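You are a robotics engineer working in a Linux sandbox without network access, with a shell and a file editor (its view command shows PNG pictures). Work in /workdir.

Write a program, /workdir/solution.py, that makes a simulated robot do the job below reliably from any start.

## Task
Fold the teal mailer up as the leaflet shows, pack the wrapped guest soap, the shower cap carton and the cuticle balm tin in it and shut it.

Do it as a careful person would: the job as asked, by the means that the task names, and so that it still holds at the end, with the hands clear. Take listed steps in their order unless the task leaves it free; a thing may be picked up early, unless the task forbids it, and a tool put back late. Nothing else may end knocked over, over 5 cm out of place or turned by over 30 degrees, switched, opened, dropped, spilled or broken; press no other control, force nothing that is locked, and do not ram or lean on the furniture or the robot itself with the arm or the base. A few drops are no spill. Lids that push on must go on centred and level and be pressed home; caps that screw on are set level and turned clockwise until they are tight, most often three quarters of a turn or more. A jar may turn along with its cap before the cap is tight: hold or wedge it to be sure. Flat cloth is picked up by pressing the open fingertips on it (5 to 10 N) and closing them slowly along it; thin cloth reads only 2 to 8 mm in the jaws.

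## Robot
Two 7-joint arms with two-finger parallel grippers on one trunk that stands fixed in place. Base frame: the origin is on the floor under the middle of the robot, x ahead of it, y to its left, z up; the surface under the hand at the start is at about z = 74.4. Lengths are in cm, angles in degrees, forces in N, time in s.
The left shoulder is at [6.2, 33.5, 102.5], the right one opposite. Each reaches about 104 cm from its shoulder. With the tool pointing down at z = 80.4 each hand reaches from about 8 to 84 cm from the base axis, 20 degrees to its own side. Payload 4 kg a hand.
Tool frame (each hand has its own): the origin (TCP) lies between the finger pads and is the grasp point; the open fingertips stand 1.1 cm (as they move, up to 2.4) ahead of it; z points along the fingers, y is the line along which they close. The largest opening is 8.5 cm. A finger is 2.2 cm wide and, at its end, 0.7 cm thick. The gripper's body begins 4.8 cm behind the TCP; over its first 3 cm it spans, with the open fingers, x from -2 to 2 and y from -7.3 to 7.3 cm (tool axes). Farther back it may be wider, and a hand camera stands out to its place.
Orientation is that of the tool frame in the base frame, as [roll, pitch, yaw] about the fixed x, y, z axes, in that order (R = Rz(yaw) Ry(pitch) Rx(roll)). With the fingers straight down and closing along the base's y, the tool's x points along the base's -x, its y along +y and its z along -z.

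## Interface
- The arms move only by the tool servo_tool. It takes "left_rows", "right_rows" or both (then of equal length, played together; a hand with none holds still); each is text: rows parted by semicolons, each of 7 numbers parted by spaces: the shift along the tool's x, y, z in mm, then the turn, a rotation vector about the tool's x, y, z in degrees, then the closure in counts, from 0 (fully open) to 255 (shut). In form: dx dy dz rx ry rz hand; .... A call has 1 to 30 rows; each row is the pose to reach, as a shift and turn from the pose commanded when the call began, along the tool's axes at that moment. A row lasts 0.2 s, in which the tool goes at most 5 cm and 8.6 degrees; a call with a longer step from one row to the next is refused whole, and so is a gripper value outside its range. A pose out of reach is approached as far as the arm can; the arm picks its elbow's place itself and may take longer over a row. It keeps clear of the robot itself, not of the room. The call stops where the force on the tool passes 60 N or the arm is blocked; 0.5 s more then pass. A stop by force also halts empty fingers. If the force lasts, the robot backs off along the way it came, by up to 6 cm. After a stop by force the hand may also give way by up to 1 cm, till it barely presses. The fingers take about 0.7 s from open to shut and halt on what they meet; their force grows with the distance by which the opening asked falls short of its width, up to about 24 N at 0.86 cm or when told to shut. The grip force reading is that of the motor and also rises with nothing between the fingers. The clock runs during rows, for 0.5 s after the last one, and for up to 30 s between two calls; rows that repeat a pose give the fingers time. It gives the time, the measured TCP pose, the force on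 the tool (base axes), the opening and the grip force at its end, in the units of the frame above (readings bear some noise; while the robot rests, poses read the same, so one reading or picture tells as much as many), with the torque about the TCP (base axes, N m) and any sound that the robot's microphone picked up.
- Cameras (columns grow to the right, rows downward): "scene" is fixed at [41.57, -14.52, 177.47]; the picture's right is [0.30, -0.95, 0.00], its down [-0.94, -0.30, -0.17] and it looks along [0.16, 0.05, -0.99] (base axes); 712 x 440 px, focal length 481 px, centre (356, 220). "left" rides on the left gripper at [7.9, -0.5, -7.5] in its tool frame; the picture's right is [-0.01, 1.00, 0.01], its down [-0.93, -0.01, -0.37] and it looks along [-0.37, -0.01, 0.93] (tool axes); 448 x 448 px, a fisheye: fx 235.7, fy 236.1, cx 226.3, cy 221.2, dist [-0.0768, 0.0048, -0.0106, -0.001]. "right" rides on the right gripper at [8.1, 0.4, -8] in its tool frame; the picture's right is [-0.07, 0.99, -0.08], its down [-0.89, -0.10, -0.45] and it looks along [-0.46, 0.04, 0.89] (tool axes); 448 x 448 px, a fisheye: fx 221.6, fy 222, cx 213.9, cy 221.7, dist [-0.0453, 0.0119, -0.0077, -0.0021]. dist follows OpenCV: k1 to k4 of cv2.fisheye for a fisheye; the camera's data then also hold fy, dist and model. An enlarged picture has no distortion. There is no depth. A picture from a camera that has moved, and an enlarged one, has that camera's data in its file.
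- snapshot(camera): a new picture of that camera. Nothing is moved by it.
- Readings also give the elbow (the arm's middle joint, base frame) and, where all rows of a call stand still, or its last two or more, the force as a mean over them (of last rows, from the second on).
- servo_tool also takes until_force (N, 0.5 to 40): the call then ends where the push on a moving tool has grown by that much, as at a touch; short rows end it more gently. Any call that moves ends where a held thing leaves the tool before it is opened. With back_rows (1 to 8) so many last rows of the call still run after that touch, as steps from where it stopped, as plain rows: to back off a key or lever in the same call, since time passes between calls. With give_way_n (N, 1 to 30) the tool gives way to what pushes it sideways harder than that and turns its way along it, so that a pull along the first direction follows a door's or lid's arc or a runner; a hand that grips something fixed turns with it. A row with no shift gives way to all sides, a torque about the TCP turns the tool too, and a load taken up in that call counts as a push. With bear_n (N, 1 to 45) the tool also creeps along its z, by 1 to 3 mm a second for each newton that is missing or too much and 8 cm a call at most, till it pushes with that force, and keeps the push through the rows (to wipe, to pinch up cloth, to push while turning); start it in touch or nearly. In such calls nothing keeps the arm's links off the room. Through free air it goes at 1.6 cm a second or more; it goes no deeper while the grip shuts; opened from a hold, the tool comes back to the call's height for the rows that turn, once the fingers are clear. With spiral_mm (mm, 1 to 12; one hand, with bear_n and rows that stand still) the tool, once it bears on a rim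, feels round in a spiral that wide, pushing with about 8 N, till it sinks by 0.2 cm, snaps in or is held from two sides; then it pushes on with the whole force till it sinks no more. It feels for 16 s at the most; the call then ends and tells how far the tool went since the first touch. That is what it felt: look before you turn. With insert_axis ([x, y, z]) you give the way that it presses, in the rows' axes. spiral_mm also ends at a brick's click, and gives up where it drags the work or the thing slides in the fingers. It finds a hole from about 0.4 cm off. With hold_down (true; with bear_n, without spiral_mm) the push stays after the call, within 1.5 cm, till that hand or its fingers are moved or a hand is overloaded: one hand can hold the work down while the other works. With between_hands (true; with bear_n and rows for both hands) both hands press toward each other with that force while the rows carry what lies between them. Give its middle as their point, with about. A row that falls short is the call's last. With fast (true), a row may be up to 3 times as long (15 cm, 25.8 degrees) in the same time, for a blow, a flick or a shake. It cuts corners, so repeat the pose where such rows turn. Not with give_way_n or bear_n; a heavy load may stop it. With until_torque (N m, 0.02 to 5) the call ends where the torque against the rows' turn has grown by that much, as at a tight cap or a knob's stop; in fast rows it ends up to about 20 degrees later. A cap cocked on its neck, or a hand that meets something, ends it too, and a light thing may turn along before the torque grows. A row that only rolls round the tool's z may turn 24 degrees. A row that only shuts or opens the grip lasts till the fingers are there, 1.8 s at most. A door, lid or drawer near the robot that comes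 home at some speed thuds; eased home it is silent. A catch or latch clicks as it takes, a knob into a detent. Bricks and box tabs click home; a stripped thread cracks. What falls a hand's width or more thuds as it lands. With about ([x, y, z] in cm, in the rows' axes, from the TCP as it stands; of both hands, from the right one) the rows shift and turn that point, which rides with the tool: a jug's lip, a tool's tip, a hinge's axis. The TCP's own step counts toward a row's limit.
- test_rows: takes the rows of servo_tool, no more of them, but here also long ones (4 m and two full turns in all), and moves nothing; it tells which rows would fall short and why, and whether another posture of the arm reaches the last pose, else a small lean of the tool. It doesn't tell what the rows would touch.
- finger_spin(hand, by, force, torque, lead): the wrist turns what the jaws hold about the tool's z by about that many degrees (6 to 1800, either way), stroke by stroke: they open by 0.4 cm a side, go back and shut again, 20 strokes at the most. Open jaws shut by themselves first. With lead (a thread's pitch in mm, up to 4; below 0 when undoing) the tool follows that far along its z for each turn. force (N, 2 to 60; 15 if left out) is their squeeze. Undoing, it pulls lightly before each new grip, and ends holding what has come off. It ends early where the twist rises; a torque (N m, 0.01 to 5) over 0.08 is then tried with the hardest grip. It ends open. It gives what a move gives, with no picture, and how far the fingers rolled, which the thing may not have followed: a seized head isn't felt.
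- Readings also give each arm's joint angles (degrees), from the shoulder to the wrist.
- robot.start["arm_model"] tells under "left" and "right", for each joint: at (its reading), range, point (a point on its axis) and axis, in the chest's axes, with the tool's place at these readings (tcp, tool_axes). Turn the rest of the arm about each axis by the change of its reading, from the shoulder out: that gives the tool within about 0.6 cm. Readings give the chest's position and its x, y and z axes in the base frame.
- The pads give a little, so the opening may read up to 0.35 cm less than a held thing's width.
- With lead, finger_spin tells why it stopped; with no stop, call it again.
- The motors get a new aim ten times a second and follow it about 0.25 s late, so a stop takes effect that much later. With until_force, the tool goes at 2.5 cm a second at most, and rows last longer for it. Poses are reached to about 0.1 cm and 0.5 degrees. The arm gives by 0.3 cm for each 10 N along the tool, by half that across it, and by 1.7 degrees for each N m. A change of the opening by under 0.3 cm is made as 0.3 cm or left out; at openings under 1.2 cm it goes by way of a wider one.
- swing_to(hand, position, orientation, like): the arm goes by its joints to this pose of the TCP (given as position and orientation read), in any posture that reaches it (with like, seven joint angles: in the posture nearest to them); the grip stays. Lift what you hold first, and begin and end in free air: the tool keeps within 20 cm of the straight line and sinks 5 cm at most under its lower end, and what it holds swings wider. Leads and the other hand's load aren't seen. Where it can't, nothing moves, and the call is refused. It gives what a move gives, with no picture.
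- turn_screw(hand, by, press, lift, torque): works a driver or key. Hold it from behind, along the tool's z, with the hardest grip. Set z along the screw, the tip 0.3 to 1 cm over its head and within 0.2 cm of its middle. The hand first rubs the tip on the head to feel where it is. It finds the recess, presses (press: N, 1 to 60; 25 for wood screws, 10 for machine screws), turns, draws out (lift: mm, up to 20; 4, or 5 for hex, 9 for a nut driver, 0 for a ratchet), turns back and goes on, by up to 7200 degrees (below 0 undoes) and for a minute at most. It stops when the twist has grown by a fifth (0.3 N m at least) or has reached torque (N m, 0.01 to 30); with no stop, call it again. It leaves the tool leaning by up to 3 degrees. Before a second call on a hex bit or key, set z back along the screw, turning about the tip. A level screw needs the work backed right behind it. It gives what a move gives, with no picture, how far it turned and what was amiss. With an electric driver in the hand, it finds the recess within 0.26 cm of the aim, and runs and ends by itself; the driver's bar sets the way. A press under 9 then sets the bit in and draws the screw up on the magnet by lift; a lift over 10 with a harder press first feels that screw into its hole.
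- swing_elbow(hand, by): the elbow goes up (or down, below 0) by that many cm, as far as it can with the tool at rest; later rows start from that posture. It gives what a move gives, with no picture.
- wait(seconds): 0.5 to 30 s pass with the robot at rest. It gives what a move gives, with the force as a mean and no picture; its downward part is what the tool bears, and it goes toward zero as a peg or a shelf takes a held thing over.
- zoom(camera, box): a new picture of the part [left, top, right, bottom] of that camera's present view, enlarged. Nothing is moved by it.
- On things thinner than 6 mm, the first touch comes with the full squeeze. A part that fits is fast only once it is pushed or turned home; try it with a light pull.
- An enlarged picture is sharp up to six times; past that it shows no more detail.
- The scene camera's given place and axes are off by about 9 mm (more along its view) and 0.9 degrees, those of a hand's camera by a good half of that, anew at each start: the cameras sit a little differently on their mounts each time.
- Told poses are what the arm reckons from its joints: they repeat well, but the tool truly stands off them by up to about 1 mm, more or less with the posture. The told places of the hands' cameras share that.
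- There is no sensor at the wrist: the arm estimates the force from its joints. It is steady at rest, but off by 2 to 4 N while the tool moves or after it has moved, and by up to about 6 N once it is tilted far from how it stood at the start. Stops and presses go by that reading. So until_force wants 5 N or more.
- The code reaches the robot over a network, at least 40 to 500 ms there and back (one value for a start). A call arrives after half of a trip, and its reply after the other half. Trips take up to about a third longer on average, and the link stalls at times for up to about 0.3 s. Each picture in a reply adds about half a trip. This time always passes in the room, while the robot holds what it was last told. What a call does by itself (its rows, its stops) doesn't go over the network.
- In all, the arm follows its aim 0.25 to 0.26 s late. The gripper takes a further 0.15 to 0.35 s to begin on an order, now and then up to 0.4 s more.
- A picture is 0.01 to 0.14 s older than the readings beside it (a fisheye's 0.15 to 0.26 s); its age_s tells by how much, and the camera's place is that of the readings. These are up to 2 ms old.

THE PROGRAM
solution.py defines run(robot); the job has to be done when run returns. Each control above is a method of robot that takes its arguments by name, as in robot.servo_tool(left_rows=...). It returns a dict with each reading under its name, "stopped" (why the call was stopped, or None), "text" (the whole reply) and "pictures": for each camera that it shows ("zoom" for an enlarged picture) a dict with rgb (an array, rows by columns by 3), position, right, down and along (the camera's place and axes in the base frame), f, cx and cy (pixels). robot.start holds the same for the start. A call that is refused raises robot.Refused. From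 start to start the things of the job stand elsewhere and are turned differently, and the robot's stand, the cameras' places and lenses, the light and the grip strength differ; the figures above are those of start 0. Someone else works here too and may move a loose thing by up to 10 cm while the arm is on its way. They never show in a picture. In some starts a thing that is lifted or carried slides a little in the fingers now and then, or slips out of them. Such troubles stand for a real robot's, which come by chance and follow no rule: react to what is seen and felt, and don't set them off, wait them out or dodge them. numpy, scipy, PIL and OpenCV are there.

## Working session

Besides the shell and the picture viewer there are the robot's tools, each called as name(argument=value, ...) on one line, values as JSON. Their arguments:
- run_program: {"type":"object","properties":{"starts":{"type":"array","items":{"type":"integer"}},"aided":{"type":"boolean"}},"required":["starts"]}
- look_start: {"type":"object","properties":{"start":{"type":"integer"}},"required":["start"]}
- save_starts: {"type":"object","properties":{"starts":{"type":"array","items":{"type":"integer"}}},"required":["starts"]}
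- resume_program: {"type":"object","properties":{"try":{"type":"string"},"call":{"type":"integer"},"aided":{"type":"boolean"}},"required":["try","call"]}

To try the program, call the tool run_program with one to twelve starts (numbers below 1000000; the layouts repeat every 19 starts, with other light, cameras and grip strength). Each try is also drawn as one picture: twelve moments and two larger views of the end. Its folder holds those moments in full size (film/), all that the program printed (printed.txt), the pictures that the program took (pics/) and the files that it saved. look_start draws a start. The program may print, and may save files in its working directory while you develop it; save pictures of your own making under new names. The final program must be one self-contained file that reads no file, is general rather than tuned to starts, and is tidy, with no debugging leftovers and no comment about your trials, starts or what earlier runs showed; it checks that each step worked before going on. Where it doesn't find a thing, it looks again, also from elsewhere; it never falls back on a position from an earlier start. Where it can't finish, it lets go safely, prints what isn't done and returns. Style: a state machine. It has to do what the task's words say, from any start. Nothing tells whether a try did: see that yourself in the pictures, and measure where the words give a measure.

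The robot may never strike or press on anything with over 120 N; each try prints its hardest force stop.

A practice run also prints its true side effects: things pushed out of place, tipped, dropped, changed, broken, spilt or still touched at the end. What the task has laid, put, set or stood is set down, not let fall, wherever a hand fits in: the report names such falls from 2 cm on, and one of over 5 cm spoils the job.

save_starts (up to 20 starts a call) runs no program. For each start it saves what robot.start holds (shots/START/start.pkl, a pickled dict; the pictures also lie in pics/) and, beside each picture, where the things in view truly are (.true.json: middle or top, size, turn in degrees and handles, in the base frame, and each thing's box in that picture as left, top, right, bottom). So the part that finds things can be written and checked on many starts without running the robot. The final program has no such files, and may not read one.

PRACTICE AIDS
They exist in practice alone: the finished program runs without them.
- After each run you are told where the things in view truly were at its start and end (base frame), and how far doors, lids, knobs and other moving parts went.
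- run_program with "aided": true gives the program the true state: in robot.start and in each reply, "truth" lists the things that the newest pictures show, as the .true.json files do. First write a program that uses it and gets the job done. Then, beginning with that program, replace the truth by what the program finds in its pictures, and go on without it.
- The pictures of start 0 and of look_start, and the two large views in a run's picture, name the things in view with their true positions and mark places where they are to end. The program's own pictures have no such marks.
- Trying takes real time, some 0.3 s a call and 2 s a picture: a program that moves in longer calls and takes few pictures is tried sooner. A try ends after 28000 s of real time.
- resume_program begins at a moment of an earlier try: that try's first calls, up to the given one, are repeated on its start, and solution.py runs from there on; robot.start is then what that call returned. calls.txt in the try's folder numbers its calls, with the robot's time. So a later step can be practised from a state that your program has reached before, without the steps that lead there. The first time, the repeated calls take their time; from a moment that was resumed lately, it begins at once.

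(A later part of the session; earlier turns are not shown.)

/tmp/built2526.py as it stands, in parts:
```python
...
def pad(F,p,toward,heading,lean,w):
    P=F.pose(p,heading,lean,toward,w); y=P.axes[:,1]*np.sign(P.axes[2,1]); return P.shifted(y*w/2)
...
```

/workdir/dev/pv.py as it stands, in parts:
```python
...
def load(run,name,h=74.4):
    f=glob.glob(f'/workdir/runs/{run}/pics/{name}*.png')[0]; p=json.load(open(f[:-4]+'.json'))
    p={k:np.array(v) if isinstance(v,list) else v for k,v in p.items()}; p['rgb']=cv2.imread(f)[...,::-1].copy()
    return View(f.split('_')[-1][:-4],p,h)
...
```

```bash
cd /workdir && ls runs/062_start91/pics | grep png | tail -90 | tr '\n' ' '; echo; sed -n 1,400p src/90_job.py
```

```text
148_left.png 149_right.png 167_scene.png 168_left.png 169_right.png 187_scene.png 188_right.png 204_scene.png 205_left.png 221_scene.png 222_right.png 234_scene.png 235_right.png 246_scene.png 247_left.png 248_right.png 267_scene.png 268_right.png 284_scene.png 285_left.png 304_scene.png 305_left.png 306_right.png 309_right.png 313_scene.png 314_left.png 315_right.png 318_scene.png 319_left.png 320_right.png 326_right.png 329_right.png 339_scene.png 340_left.png 341_right.png 355_scene.png 356_left.png 357_right.png 360_right.png 364_scene.png 365_left.png 366_right.png 369_scene.png 370_left.png 371_right.png 377_left.png 380_left.png 393_scene.png 394_left.png 395_right.png 398_right.png 402_scene.png 403_left.png 404_right.png 407_scene.png 408_left.png 409_right.png 415_left.png 418_left.png 426_scene.png 427_left.png 428_right.png 442_scene.png 443_left.png 444_right.png 447_right.png 451_scene.png 452_left.png 453_right.png 456_scene.png 457_left.png 458_right.png 464_right.png 467_right.png 475_scene.png 476_left.png 477_right.png 487_scene.png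 488_left.png 489_right.png 492_right.png 496_scene.png 497_left.png 498_right.png 505_scene.png 506_left.png 507_right.png 542_scene.png 543_left.png 544_right.png 


# --------------------------------------------------------- the state machine

BACK_AHEAD, SIDES_AHEAD, PACK_AHEAD, LID_AHEAD = 45, 51, 47, 57


class Job:
    """Each state does one step, checks it and returns the next state. After a setback the step is tried again."""

    MOST_STEPS, MOST_SETBACKS = 90, {'make_room': 9, 'pack_item': 12}

    def __init__(self, robot):
        self.robot, self.arms, self.eyes = robot, Arms(robot), Eyes(robot)
        self.table = self.box = self.holder = None
        self.shape, self.sides_locked, self.brace_slack, self.pack_across = {}, 0, 0, 0
        self.packed, self.doubted, self.shifted, self.pushed = {}, set(), Counter(), Counter()

    def run(self):
        state, setbacks = self.survey, Counter()
        for _ in range(self.MOST_STEPS):
            dbg_state(self, state.__name__)  #D
            try:
                state = state()
            except (Setback, self.robot.Refused) as setback:
                print('%s: %s' % (state.__name__, setback))
                dbg(self, 'SETBACK %s' % setback, pic=True, joints=True)  #D
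                setbacks[state.__name__] += 1
                self.back_off(self.free_hands())
                if setbacks[state.__name__] == self.MOST_SETBACKS.get(state.__name__, 4):
                    break
                if state == self.pack_item:
                    state = self.check_contents
            if state is None:
                print('The mailer is folded, packed and shut.')
                return
        self.back_off(HANDS)
        print('Not done: %s.' % ', '.join(self.left_to_do()))

    def left_to_do(self):
        return ['folding the mailer up'] * (self.sides_locked < 2) \
            + ['packing the ' + item.name for item in ITEMS if item not in self.packed] + ['shutting the mailer']

    # What the states share

    def free_hands(self):
        return [hand for hand in HANDS
                if hand != self.holder or not (self.arms.holds(hand) or hand in self.arms.preload)]

    def back_off(self, hands):
        """These hands set down or let go what they have, draw back along their fingers and park."""
        arms = self.arms
        for hand in hands:
            arms.preload.pop(hand, None)
            with suppress(Setback, self.robot.Refused):
                pose = arms.aim[hand]
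                if has_item(arms, hand):
                    set_down(arms, hand, pose.raised(self.eyes.height + GRIP_HEIGHT - pose.tip[2]))
            with suppress(Setback, self.robot.Refused):
                if hand in arms.loaded:
                    release(arms, hand)
                pose = arms.aim[hand].opened(2.5) if arms.holds(hand) else arms.aim[hand]
                if pose.tip[2] < self.eyes.height + 20:
                    arms.move(hand, *[pose] * 4, pose.backed(6).raised(1), pose.backed(6).raised(8))
        with suppress(Setback, self.robot.Refused):
            arms.park(*hands)

    def observe(self, *creases):
        self.arms.park(*self.free_hands())
        return self.locate(self.eyes.look('scene', *self.free_hands()), *creases)

    def locate(self, views, *creases):
        """Brings the mailer's place and these creases' angles up to date. Held, it can only slip sideways."""
        for crease in creases:
            self.shape[crease] = likeliest_angle(views, self.box, self.shape, crease, range(0, 121, 10))
        box, shape = fit_mailer(views, self.box, self.shape, creases)
        if match(views, box, shape) < 0.65 or not is_at(box, self.box, 1, 3):
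            found = search_mailer(views, self.box, self.shape, 14, 40, creases=creases)
            box, shape = max((box, shape), fit_mailer(views, *found, creases), key=lambda fit: match(views, *fit))
        dbg_fit(self, views, box, shape, creases)  #D
        if match(views, box, shape) < 0.3:
            raise Setback('the mailer is not to be made out')
        if self.holder and self.arms.holds(self.holder):
            box = Frame(self.box.point(np.clip(self.box.local(box.origin)[0], -1.5, 1.5), 0, 0), self.box.yaw)
        self.box, self.shape = box, shape
        return views

    def find_items(self, views, items):
        """Where these items lie on the table. While one is in doubt, the hands look from other places."""
        points, places = grid(self.eyes.height + ITEM_HEIGHT, 0.4), {}
        likelihood = np.where(self.table.local(points)[..., 0] < 45, 1, 0.7)
        for ahead, across in ((None, None), (50, 42), (38, 24), (56, 20)):
            if ahead:
                self.arms.together({hand: [Pose((ahead, across * OUTWARD[hand], SURFACE + 28), attitude(0), WIDE_OPEN)]
                                    for hand in HANDS})
                views = self.eyes.look('scene', *HANDS)
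                self.arms.park(*HANDS)
            for item in items:
                found = find_item(views, item, points, 0.4, likelihood)
                dbg_item(item, found)  #D
                if found and (item not in places or found.score > places[item].score):
                    places[item] = found
            if all(item in places and places[item].score > PLAIN and item not in self.doubted for item in items):
                break
        return {item: places[item] for item in items if item in places}

    def fetch(self, item, places):
        """Lifts an item off the table. Its place stays in doubt if that fails."""
        self.doubted.add(item)
        others = {other: place for other, place in places.items() if other != item}
        grip = pick(self.arms, self.eyes, item, places[item], self.table, footprints(others))
        self.doubted.remove(item)
        return grip

    def take_over(self, hand):
        """This hand takes the front wall, and the one that held it lets go."""
        take_wall(self.arms, self.box, hand, self.shape['front'])
        self.holder = hand
        if self.arms.holds(OTHER[hand]):
            leave_wall(self.arms, OTHER[hand])
            self.arms.park(OTHER[hand])

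    def working_hand(self):
        """The hand that is free for the folding, once the holder is sure to have the mailer."""
        if self.holder in self.free_hands():
            self.observe('front')
            self.take_over(self.holder)
            self.offer_side(OTHER[self.holder])
        return OTHER[self.holder]

    def drag(self, ahead, wall, across=0):
        """The holder draws the mailer to a work place and sets the front wall to that angle."""
        self.box, self.shape['front'] = work_place(self.table, ahead, across), wall
        grip = wall_grip(self.box, self.holder, wall)
        self.arms.move(self.holder, grip.raised(0.15), grip, step=2.5)
        self.check_hold()

    def offer_side(self, hand):
        """Draws the mailer away from the hand that is to work on its side, so that its elbow stays in."""
        self.drag(SIDES_AHEAD, 90, -8 * OUTWARD[hand])

    def stand_at(self, ahead, across, shift, turn):
        """Leaves the open box standing free at a work place, to within that shift and turn."""
        for _ in range(3):
            if self.holder and self.arms.holds(self.holder):
                self.drag(ahead, OPEN_BOX['front'], across)
                leave_wall(self.arms, self.holder)
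            self.holder = None
            views = self.observe()
            if is_at(self.box, work_place(self.table, ahead, across), shift, turn):
                return views
            self.take_over('left' if wrap(self.box.yaw + 90) < self.box.origin[1] + across else 'right')
        raise Setback('the box does not stay in its place')

    def contents(self):
        """The items that a look into the open box shows, with their places."""
        self.arms.move('right', self.box.pose((0, -9, 11), 90, width=WIDE_OPEN))
        views, (x, y, z) = self.eyes.look('right'), self.box.point(0, 0, CARD + ITEM_HEIGHT)
        points = grid(z, 0.2, (x - 12, x + 12), (y - 14, y + 14))
        within = np.all(np.abs(self.box.local(points))[..., :2] < (8, 4.5), axis=2)
        places = {item: find_item(views, item, points, 0.2, within, on_table=False) for item in ITEMS}
        [dbg_item(item, find_item(views, item, points, 0.2, within, False)) for item in ITEMS]  #D
        return {item: place for item, place in places.items() if place}

    def lid_slope(self):
        return self.shape['back'] + self.shape.get('lid', 0) - 90

    def check_hold(self):
        if not self.arms.holds(self.holder):
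            raise Setback('the front wall has slipped out of the fingers')

    # The states

    def survey(self):
        """Finds the blank and the table, feels the table's height and calibrates the cameras on the blank."""
        arms, eyes = self.arms, self.eyes
        arms.park(*HANDS)
        views = eyes.look('scene', *HANDS)
        box, _ = search_mailer(views, Frame((54, 0, SURFACE), 0), {}, 36, 180, free_height=True)
        x, y = np.clip(box.point(0, 6, 0)[:2], (44, -18), (54, 18)) if match(views, box, {}) > 0.25 else (50, 0)
        for heading, across in ((-90, 21), (45, 15)):
            arms.together({hand: [Pose((x, y + across * side, SURFACE + 27), attitude(heading * side))]
                           for hand, side in OUTWARD.items()})
            views += eyes.look(*HANDS)
        arms.empty = {hand: arms.width(hand) for hand in HANDS}
        box, _ = search_mailer(views, Frame((54, 0, SURFACE), 0), {}, 36, 180, free_height=True)
        box, _ = fit_mailer(views, box, {}, free_height=True, mounts=eyes.mounts, widths=(2, 0.8, 0.3))
        log('seen T', box.origin, match(views, box, {}), arms.empty)  #D
        if match(views, box, {}) < 0.7:
            raise Setback('the flat mailer is not in sight')
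        table = find_table(views, box.origin[2])
        spot = min((box.point(u, v, CARD) for u, v in PRESS_SPOTS if abs(u) < 8),
                   key=lambda point: norm(point - table.point(17, y, 0)))
        hand = hand_for(spot)
        arms.park(OTHER[hand])
        touch = Pose(spot, attitude(0))
        arms.move(hand, touch.raised(2.5))
        if not arms.move(hand, touch.raised(-2.5), step=0.2, until_force=7):
            raise Setback('the fingers did not meet the table')
        arms.move(hand, arms.aim[hand].raised(0.6))
        arms.settle({hand: arms.aim[hand].raised(-0.6)}, 8)
        eyes.height = arms.measured(hand).tip[2] - CARD
        arms.move(hand, *arms.letting_go(hand, 8))
        self.box, _ = fit_mailer(views, Frame((*box.origin[:2], eyes.height), box.yaw), {},
                                 mounts=eyes.mounts, widths=(2, 0.8, 0.3, 0.15))
        self.table = find_table(views, eyes.height)
        log('T %.2f' % eyes.height, self.table.origin, self.table.yaw, eyes.mounts)  #D
        dbg_fit(self, views, self.box, {}, ())  #D
        return self.make_room

    def make_room(self):
        """Puts aside one item that lies where the folding needs room, or that crowds another."""
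        views = self.observe()
        places = self.find_items(views, ITEMS)
        for item, place in sorted(places.items(), key=lambda entry: -abs(entry[1].origin[1])):
            others = [there.origin for there in places.values() if there is not place]
            crowded = any(norm(other - place.origin) < 8 for other in others)
            depth = intrusion(place.origin, self.table, self.box)
            if self.shifted[item] == 3 or not (crowded or depth > 0.5):
                continue
            spot = spot_aside(views, self.table, self.box, place, others)
            log('aside', item.name, spot)  #D
            if spot is None or norm((spot - place.origin)[:2]) < 2:
                continue
            if not self.shifted[item] or intrusion(spot, self.table, self.box) < depth - 3:
                self.shifted[item] += 1
                put_aside(self.arms, *self.fetch(item, places), spot)
                return self.make_room
        return self.slide_to_edge

    def slide_to_edge(self):
        self.observe()
        goal, _ = edge_place(self.table)
        if is_at(self.box, goal, 1.5, 6):
            return self.raise_front_wall
        slide(self.arms, self.table, self.box, goal)
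        self.arms.park(*HANDS)
        self.box, _ = search_mailer(self.eyes.look('scene', *HANDS), goal, self.shape, 30, 180)
        return self.slide_to_edge

    def raise_front_wall(self):
        lift_front_wall(self.arms, self.box, edge_place(self.table)[1])
        self.shape['front'] = 68
        return self.raise_back_wall

    def raise_back_wall(self):
        if len(self.free_hands()) == 2:
            self.observe('front', *self.shape.keys() & {'back'})
            if self.shape['front'] < LOWEST_WALL and self.shape.get('back', 0) < 15:
                return self.slide_to_edge
            self.take_over(edge_place(self.table)[1])
        self.drag(BACK_AHEAD, 70)
        self.shape['back'] = 55
        crease_back_wall(self.arms, self.box, self.holder)
        self.check_hold()
        self.drag(SIDES_AHEAD, 85)
        self.observe('back')
        if self.shape['back'] < 30:
            raise Setback('the back wall has not stayed up')
        self.take_over(OTHER[self.holder])
        return self.turn_ears_in

    def turn_ears_in(self):
        hand = self.working_hand()
        self.offer_side(hand)
        fold_ears(self.arms, self.box, hand, self.shape['back'])
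        self.check_hold()
        ears = on_side(hand, front_ear=88, back_ear=88)
        self.shape.update(ears)
        views = self.observe('back')
        if any(likeliest_angle(views, self.box, self.shape, ear, (0, 30, 60, 88)) < 60 for ear in ears):
            raise Setback('an ear has not stayed in')
        if self.holder + ' back ear' in self.shape:
            return self.bend_side_up
        self.take_over(hand)
        return self.turn_ears_in

    def bend_side_up(self):
        hand, first = self.working_hand(), not self.sides_locked
        self.arms.park(hand, posture=ELBOW_UP)
        crease_side(self.arms, self.box, hand, 70 if first else 85)
        self.offer_side(hand)
        self.shape[hand + ' outer'] = 40
        self.observe(hand + ' outer', *[self.holder + ' outer', 'back'] * first)
        if self.shape[hand + ' outer'] < 22:
            raise Setback('the side has not stayed up')
        if not first:
            return self.roll_side_in
        self.take_over(hand)
        return self.stand_walls_up

    def stand_walls_up(self):
        hand = self.working_hand()
        self.offer_side(self.holder)
        self.arms.park(hand, posture=ELBOW_UP)
        brace_walls(self.arms, self.box, hand, self.shape['back'], self.brace_slack)
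        views = self.eyes.look('scene', *HANDS)
        if likeliest_angle(views, self.box, {**self.shape, 'back': 90}, 'back', (20, 45, 90)) < 90:
            raise Setback('the back wall has not come upright')
        leave_wall(self.arms, self.holder)
        self.holder, self.shape['back'] = hand, 90
        return self.roll_side_in

    def roll_side_in(self):
        hand = self.working_hand()
        curled = hand + ' top' in self.shape
        if curled:
            braced_at = self.box
            self.observe('front', 'back')
            square = min(self.shape['front'], self.shape['back']) > 80 and is_at(self.box, braced_at, 1.2, 3)
            if not (square or self.sides_locked):
                return self.end_bracing
        elif not raise_side(self.arms, self.box, hand):
            if self.sides_locked or self.brace_slack > 0.4:
                raise Setback("the side catches on the lid's wing")
            self.brace_slack += 0.15
            return self.end_bracing
        self.shape.update(on_side(hand, **SPRUNG))
        roll_side(self.arms, self.box, hand, curled)
        if not lock_side(self.arms, self.box, hand):
            raise Setback("the inner wall's tabs have not clicked home")
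        self.shape.update(on_side(hand, **ROLLED))
        self.sides_locked += 1
        if self.sides_locked == 1:
            return self.end_bracing
        self.shape = dict(OPEN_BOX)
        self.arms.park(hand)
        return self.check_contents

    def end_bracing(self):
        """The free hand takes the front wall, for the second side or to brace the walls anew."""
        self.observe()
        bracer = self.holder
        self.take_over(OTHER[bracer])
        leave_brace(self.arms, self.box, bracer)
        if self.sides_locked:
            self.offer_side(bracer)
            return self.bend_side_up
        self.observe('back')
        return self.stand_walls_up

    def check_contents(self):
        """Looks what the box holds, and clears its middle of an item that has not come to lie at an end."""
        self.stand_at(PACK_AHEAD, self.pack_across, 3, 6)
        self.packed.update(row_in(self.box, self.contents()))
        if len(self.packed) == len(ITEMS):
            return self.turn_wings_in
        for item, (end, across, along, breadth) in self.packed.items():
            if end * across + breadth / 2 < ROW_END - 0.8 and self.pushed[item] < 2:
                self.pushed[item] += 1
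                self.arms.move('right', in_box(self.box, 0, -9, 12), in_box(self.box, across / 2, along, 9))
                push_to_end(self.arms, 'right', self.box, end, across, along, breadth)
                leave_box(self.arms, 'right', self.box)
                return self.check_contents
        return self.pack_item

    def pack_item(self):
        """The first two items go to the ends of the row, the last one between them."""
        missing = [item for item in ITEMS if item not in self.packed]
        places = self.find_items(self.observe(), missing)
        if not places:
            raise Setback('the %s is nowhere to be seen' % missing[0].name)
        item = next(iter(places))
        u, v, _ = self.box.local(places[item].origin)
        away = float(np.clip(self.box.origin[1] + math.copysign(27, u) - u, -15, 15))
        if abs(u) < 24 and abs(v) < 17 and abs(away - self.pack_across) > 3:  # The box leaves the hand no room.
            self.pack_across = away
            return self.check_contents
        hand, _ = self.fetch(item, places)
        bring_beside(self.arms, hand, self.box)
        breadth = self.arms.width(hand)
        if breadth > item.width + 1 and self.shifted[item] < 4:  # Held by its ends: it is set down and taken anew.
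            self.shifted[item] += 1
            self.back_off([hand])
            return self.pack_item
        self.locate(self.eyes.look('scene', *HANDS))
        if not is_at(self.box, work_place(self.table, PACK_AHEAD, self.pack_across), 5, 12):
            raise Setback('the box has been moved')
        edges = {end: across - end * size / 2 for end, across, _, size in self.packed.values()}
        free_end, leeway = next((end for end in (1, -1) if end not in edges), 0), 4.35 - breadth / 2
        across = free_end * leeway if free_end else float(np.clip((edges[1] + edges[-1]) / 2, -leeway, leeway))
        put_in_box(self.arms, hand, self.box, across)
        if free_end:
            push_to_end(self.arms, hand, self.box, free_end, across, ROW, breadth)
        leave_box(self.arms, hand, self.box)
        self.pack_across = 0
        return self.check_contents

    def turn_wings_in(self):
        views = self.stand_at(LID_AHEAD, 0, 1.5, 4)
        wings = {hand: likeliest_angle(views, self.box, self.shape, hand + ' wing', range(0, 101, 25))
                 for hand in HANDS}
        fold_wings(self.arms, self.box, self.lid_slope(), wings)
        self.holder = 'left'
        self.shape.update({'lid': 135 - self.shape['back'], 'left wing': 92, 'right wing': 92})
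        leave_wing(self.arms, self.box, 'right')
        return self.bend_tuck_flap

    def bend_tuck_flap(self):
        self.arms.park('right', posture=ELBOW_UP)
```

View /workdir/runs/062_start91/film.png

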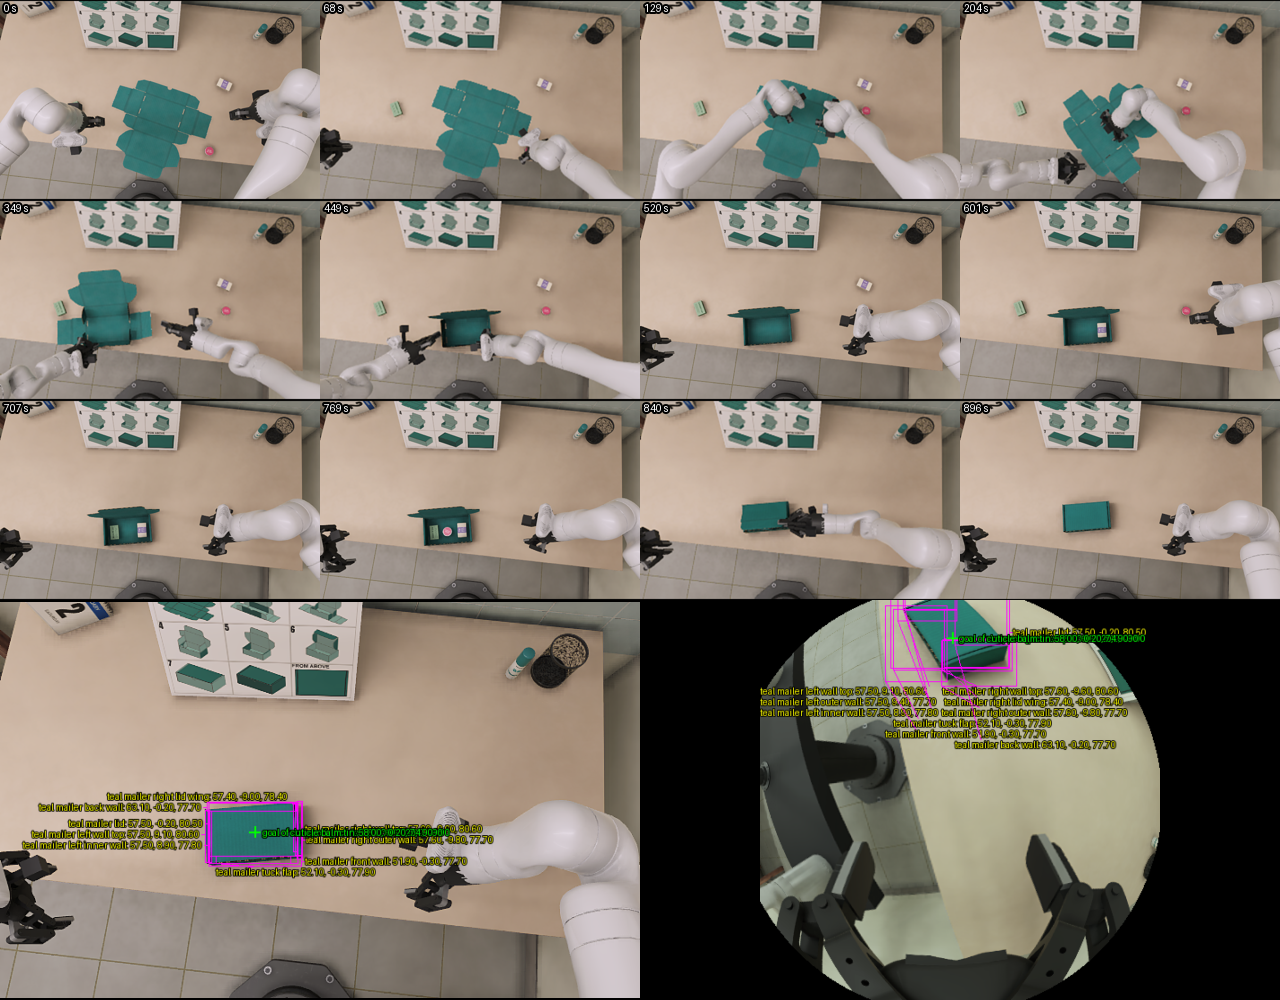

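```bash
cd /workdir && cat > dev/V <<'E'
#!/usr/bin/env python3
"""V runprefix : last look into the box and last scene crop per start"""
import sys,glob,cv2,re,json,numpy as np
tiles=[]
for run in sorted(glob.glob('/workdir/runs/'+sys.argv[1]+'_start*'),key=lambda r:int(r.split('start')[-1])):
    f=sorted(glob.glob(run+'/pics/*.png'),key=lambda x:int(x.split('/')[-1].split('_')[0]))
    n=[(int(x.split('/')[-1].split('_')[0]),x.split('_')[-1][:-4],x) for x in f]
    nums={a for a,b,c in n}
    lone=[c for a,b,c in n if b=='right' and a-1 not in nums]
    a=cv2.imread(lone[-1])[20:308,70:358]
    s=[c for a_,b,c in n if b=='scene'][-1]
    j=json.load(open(s[:-3]+'json'))
    p=np.array([57,0,79])-np.array(j['position']); z=p@j['along']
    u=int(j['cx']+j['f']*(p@j['right'])/z); v=int(j['cy']+j['f']*(p@j['down'])/z)
    b=cv2.imread(s); b=np.pad(b,((100,100),(100,100),(0,0)))[v+100-60:v+100+60,u+100-90:u+100+90]
    b=cv2.resize(b,(288,192),interpolation=cv2.INTER_CUBIC)
    t=np.vstack([a,b]); cv2.putText(t,run.split('start')[-1],(3,20),0,.7,(0,0,255),2); tiles.append(t)
while len(tiles)%5: tiles.append(np.zeros_like(tiles[0]))
cv2.imwrite('/workdir/dev/v.png',np.vstack([np.hstack(tiles[i:i+5]) for i in range(0,len(tiles),5)]))
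E
chmod +x dev/V && dev/V 062
```

```text
(no output)
```

View /workdir/dev/v.png

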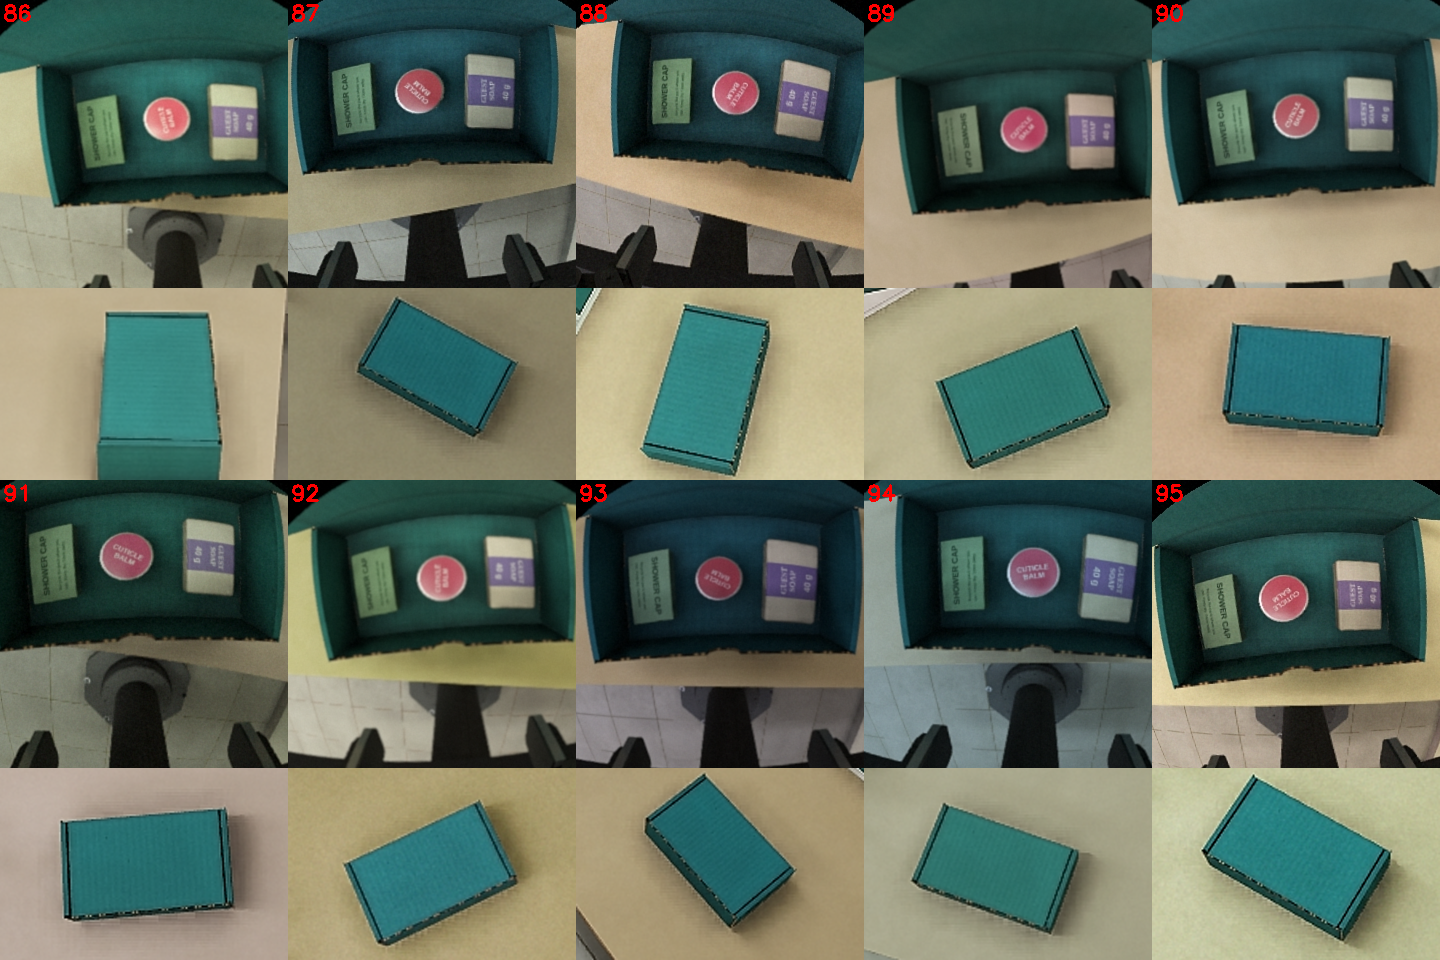

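```bash
cd /workdir && grep -nE '^ *(41[5-9]|42[0-9]|43[0-9]|44[0-2])\b' runs/062_start91/calls.txt | cut -c1-220; H=280 dev/P 062_start91 '^(407|415|418|426|427|428|442|443|456|464)_'
```

```text
415:415 721.8 s servo_tool
416:416 722.9 s wait
417:417 723.1 s snapshot
418:418 723.3 s snapshot
419:419 723.5 s snapshot
420:420 725.2 s servo_tool
421:421 728.5 s swing_to
422:422 731.8 s swing_to
423:423 734.2 s servo_tool
424:424 735.3 s wait
425:425 735.4 s snapshot
426:426 736.5 s servo_tool
427:427 737.7 s wait
428:428 737.8 s snapshot
429:429 739.4 s servo_tool
430:430 741.0 s servo_tool
431:431 742.6 s servo_tool
432:432 744.2 s servo_tool
433:433 745.4 s servo_tool
434:434 749.2 s servo_tool
435:435 750.3 s wait
436:436 750.5 s snapshot
437:437 750.6 s snapshot
438:438 750.8 s snapshot
439:439 753.4 s servo_tool
440:440 756.5 s servo_tool
441:441 757.7 s servo_tool
442:442 759.1 s servo_tool
```

View /workdir/dev/v.png

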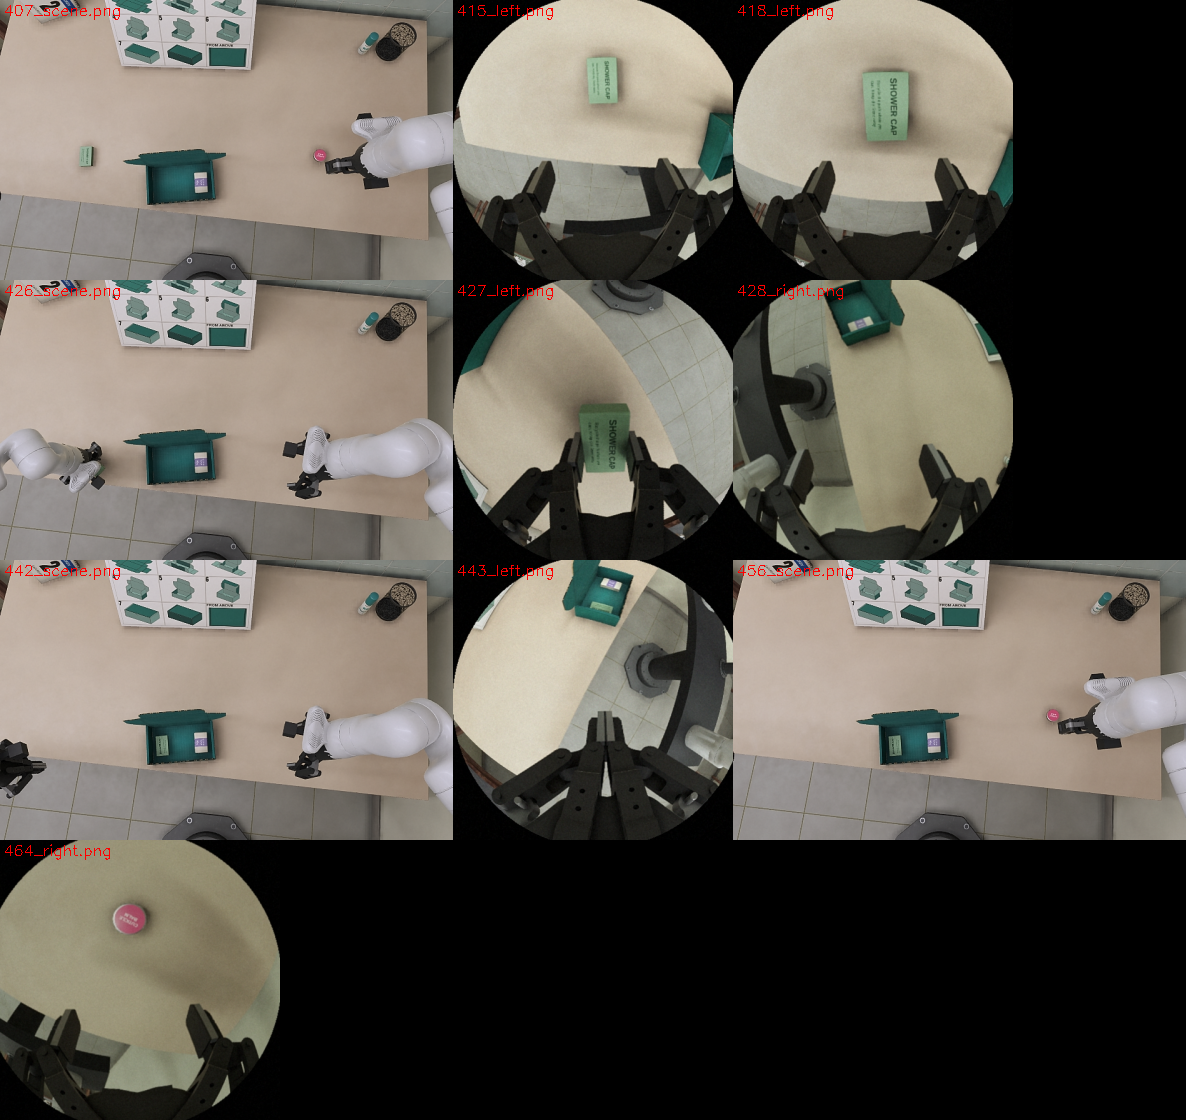

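```bash
cd /workdir && H=280 dev/P 062_start91 '^(369|377|380|393|394|402)_'; sed -n '335,362p' runs/062_start91/calls.txt | tr '\n' ';'; grep -n "def pick" -A48 src/60_items.py
```

```text
335 606.4 s swing_to;336 609.7 s swing_to;337 613.9 s servo_tool;338 615.0 s wait;339 615.2 s snapshot;340 616.4 s servo_tool;341 617.5 s wait;342 617.6 s snapshot;343 619.4 s servo_tool;344 621.0 s servo_tool;345 622.5 s servo_tool;346 624.2 s servo_tool;347 625.4 s servo_tool;348 627.0 s servo_tool;349 628.4 s servo_tool;350 630.8 s servo_tool;351 632.3 s servo_tool;352 634.5 s swing_to;353 635.6 s wait;354 635.7 s snapshot;355 635.9 s snapshot;356 636.1 s snapshot;357 638.8 s servo_tool;358 640.0 s wait;359 640.1 s snapshot;360 642.8 s servo_tool;361 646.3 s swing_to;362 647.4 s wait;38:def pick(arms, eyes, item, place, table, obstacles):
39-    """Looks from close by till the item is where it was last seen, then lifts it. Gives hand and heading."""
40-    hand, steady, trust = hand_for(place.origin), False, 0
41-    for attempt in range(7):
42-        heading, width = choose_grip(hand, item, place, table, obstacles)
43-        opening = min(width + 2.2, WIDE_OPEN)
44-        near, far = Z * 2.5 - compass(heading) * 4, Z * (9 + attempt) - compass(heading + 50 * attempt) * 6
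45-        arms.move(hand, reaching(hand, place.origin + (near if steady else far), heading, WIDE_OPEN))
46-        x, y, z = place.origin
47-        views, points = eyes.look(hand), grid(z, 0.2, (x - 17, x + 17), (y - 17, y + 17))
48-        expected = np.linalg.norm(points - place.origin, axis=2) < 2.5
49-        found = find_item(views, item, points, 0.2) or find_item(views, item, points, 0.2, expected, on_table=False)
50-        dbg_item(item, found)  #D
51-        was_steady, steady = steady, found is not None
52-        if found is not None:
53-            trust = trust + 1 + 2 * was_steady if norm(found.origin - place.origin) < 1.2 else 0
54-            place = found
55-            if trust >= 3:
56-                break
57-    else:
58-        raise Setback('the %s is not to be found from close by' % item.name)
59-    heading = heading if is_round(item) else wrap(place.yaw, heading, 90)
60-    grip = reaching(hand, place.origin - Z * ITEM_HEIGHT, heading, opening)
61-    grip = grip.raised(max(GRIP_HEIGHT, grip.resting(Z).tip[2] - grip.tip[2] + 0.1))
62-    arms.move(hand, grip.raised(3.5), grip.raised(2.5))
63-    if arms.move(hand, grip, step=0.5, until_force=9):
64-        raise Setback('a finger came down on something beside the %s' % item.name)
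65-    arms.move(hand, grip.opened(width + 1), grip.opened(width + 0.2))
66-    arms.loaded.add(hand)
67-    for short in (0.4, 0.75, 1.1, 1.45):
68-        arms.move(hand, *[grip.opened(width - short)] * 4)
69-        if arms.held_open(hand) > 0.17:
70-            break
71-    dbg(JOB, 'gripped %.1f %.2f %s' % (arms.squeeze(hand), arms.held_open(hand), item.name[:3]))  #D
72-    arms.move(hand, arms.aim[hand].raised(CARRY_HEIGHT), step=1, carrying=True)
73-    check_load(arms, hand)
74-    return hand, heading
75-
76-
77-def has_item(arms, hand):
78-    log('  load', hand, hand in arms.loaded, '%.2f %.1f' % (arms.held_open(hand), arms.squeeze(hand)))  #D
79-    return hand in arms.loaded and (arms.held_open(hand) > 0.1 or arms.squeeze(hand) > 5)
80-
81-
82-def check_load(arms, hand):
83-    if not has_item(arms, hand):
84-        raise Setback('the hand has come away empty')
85-
86-
```

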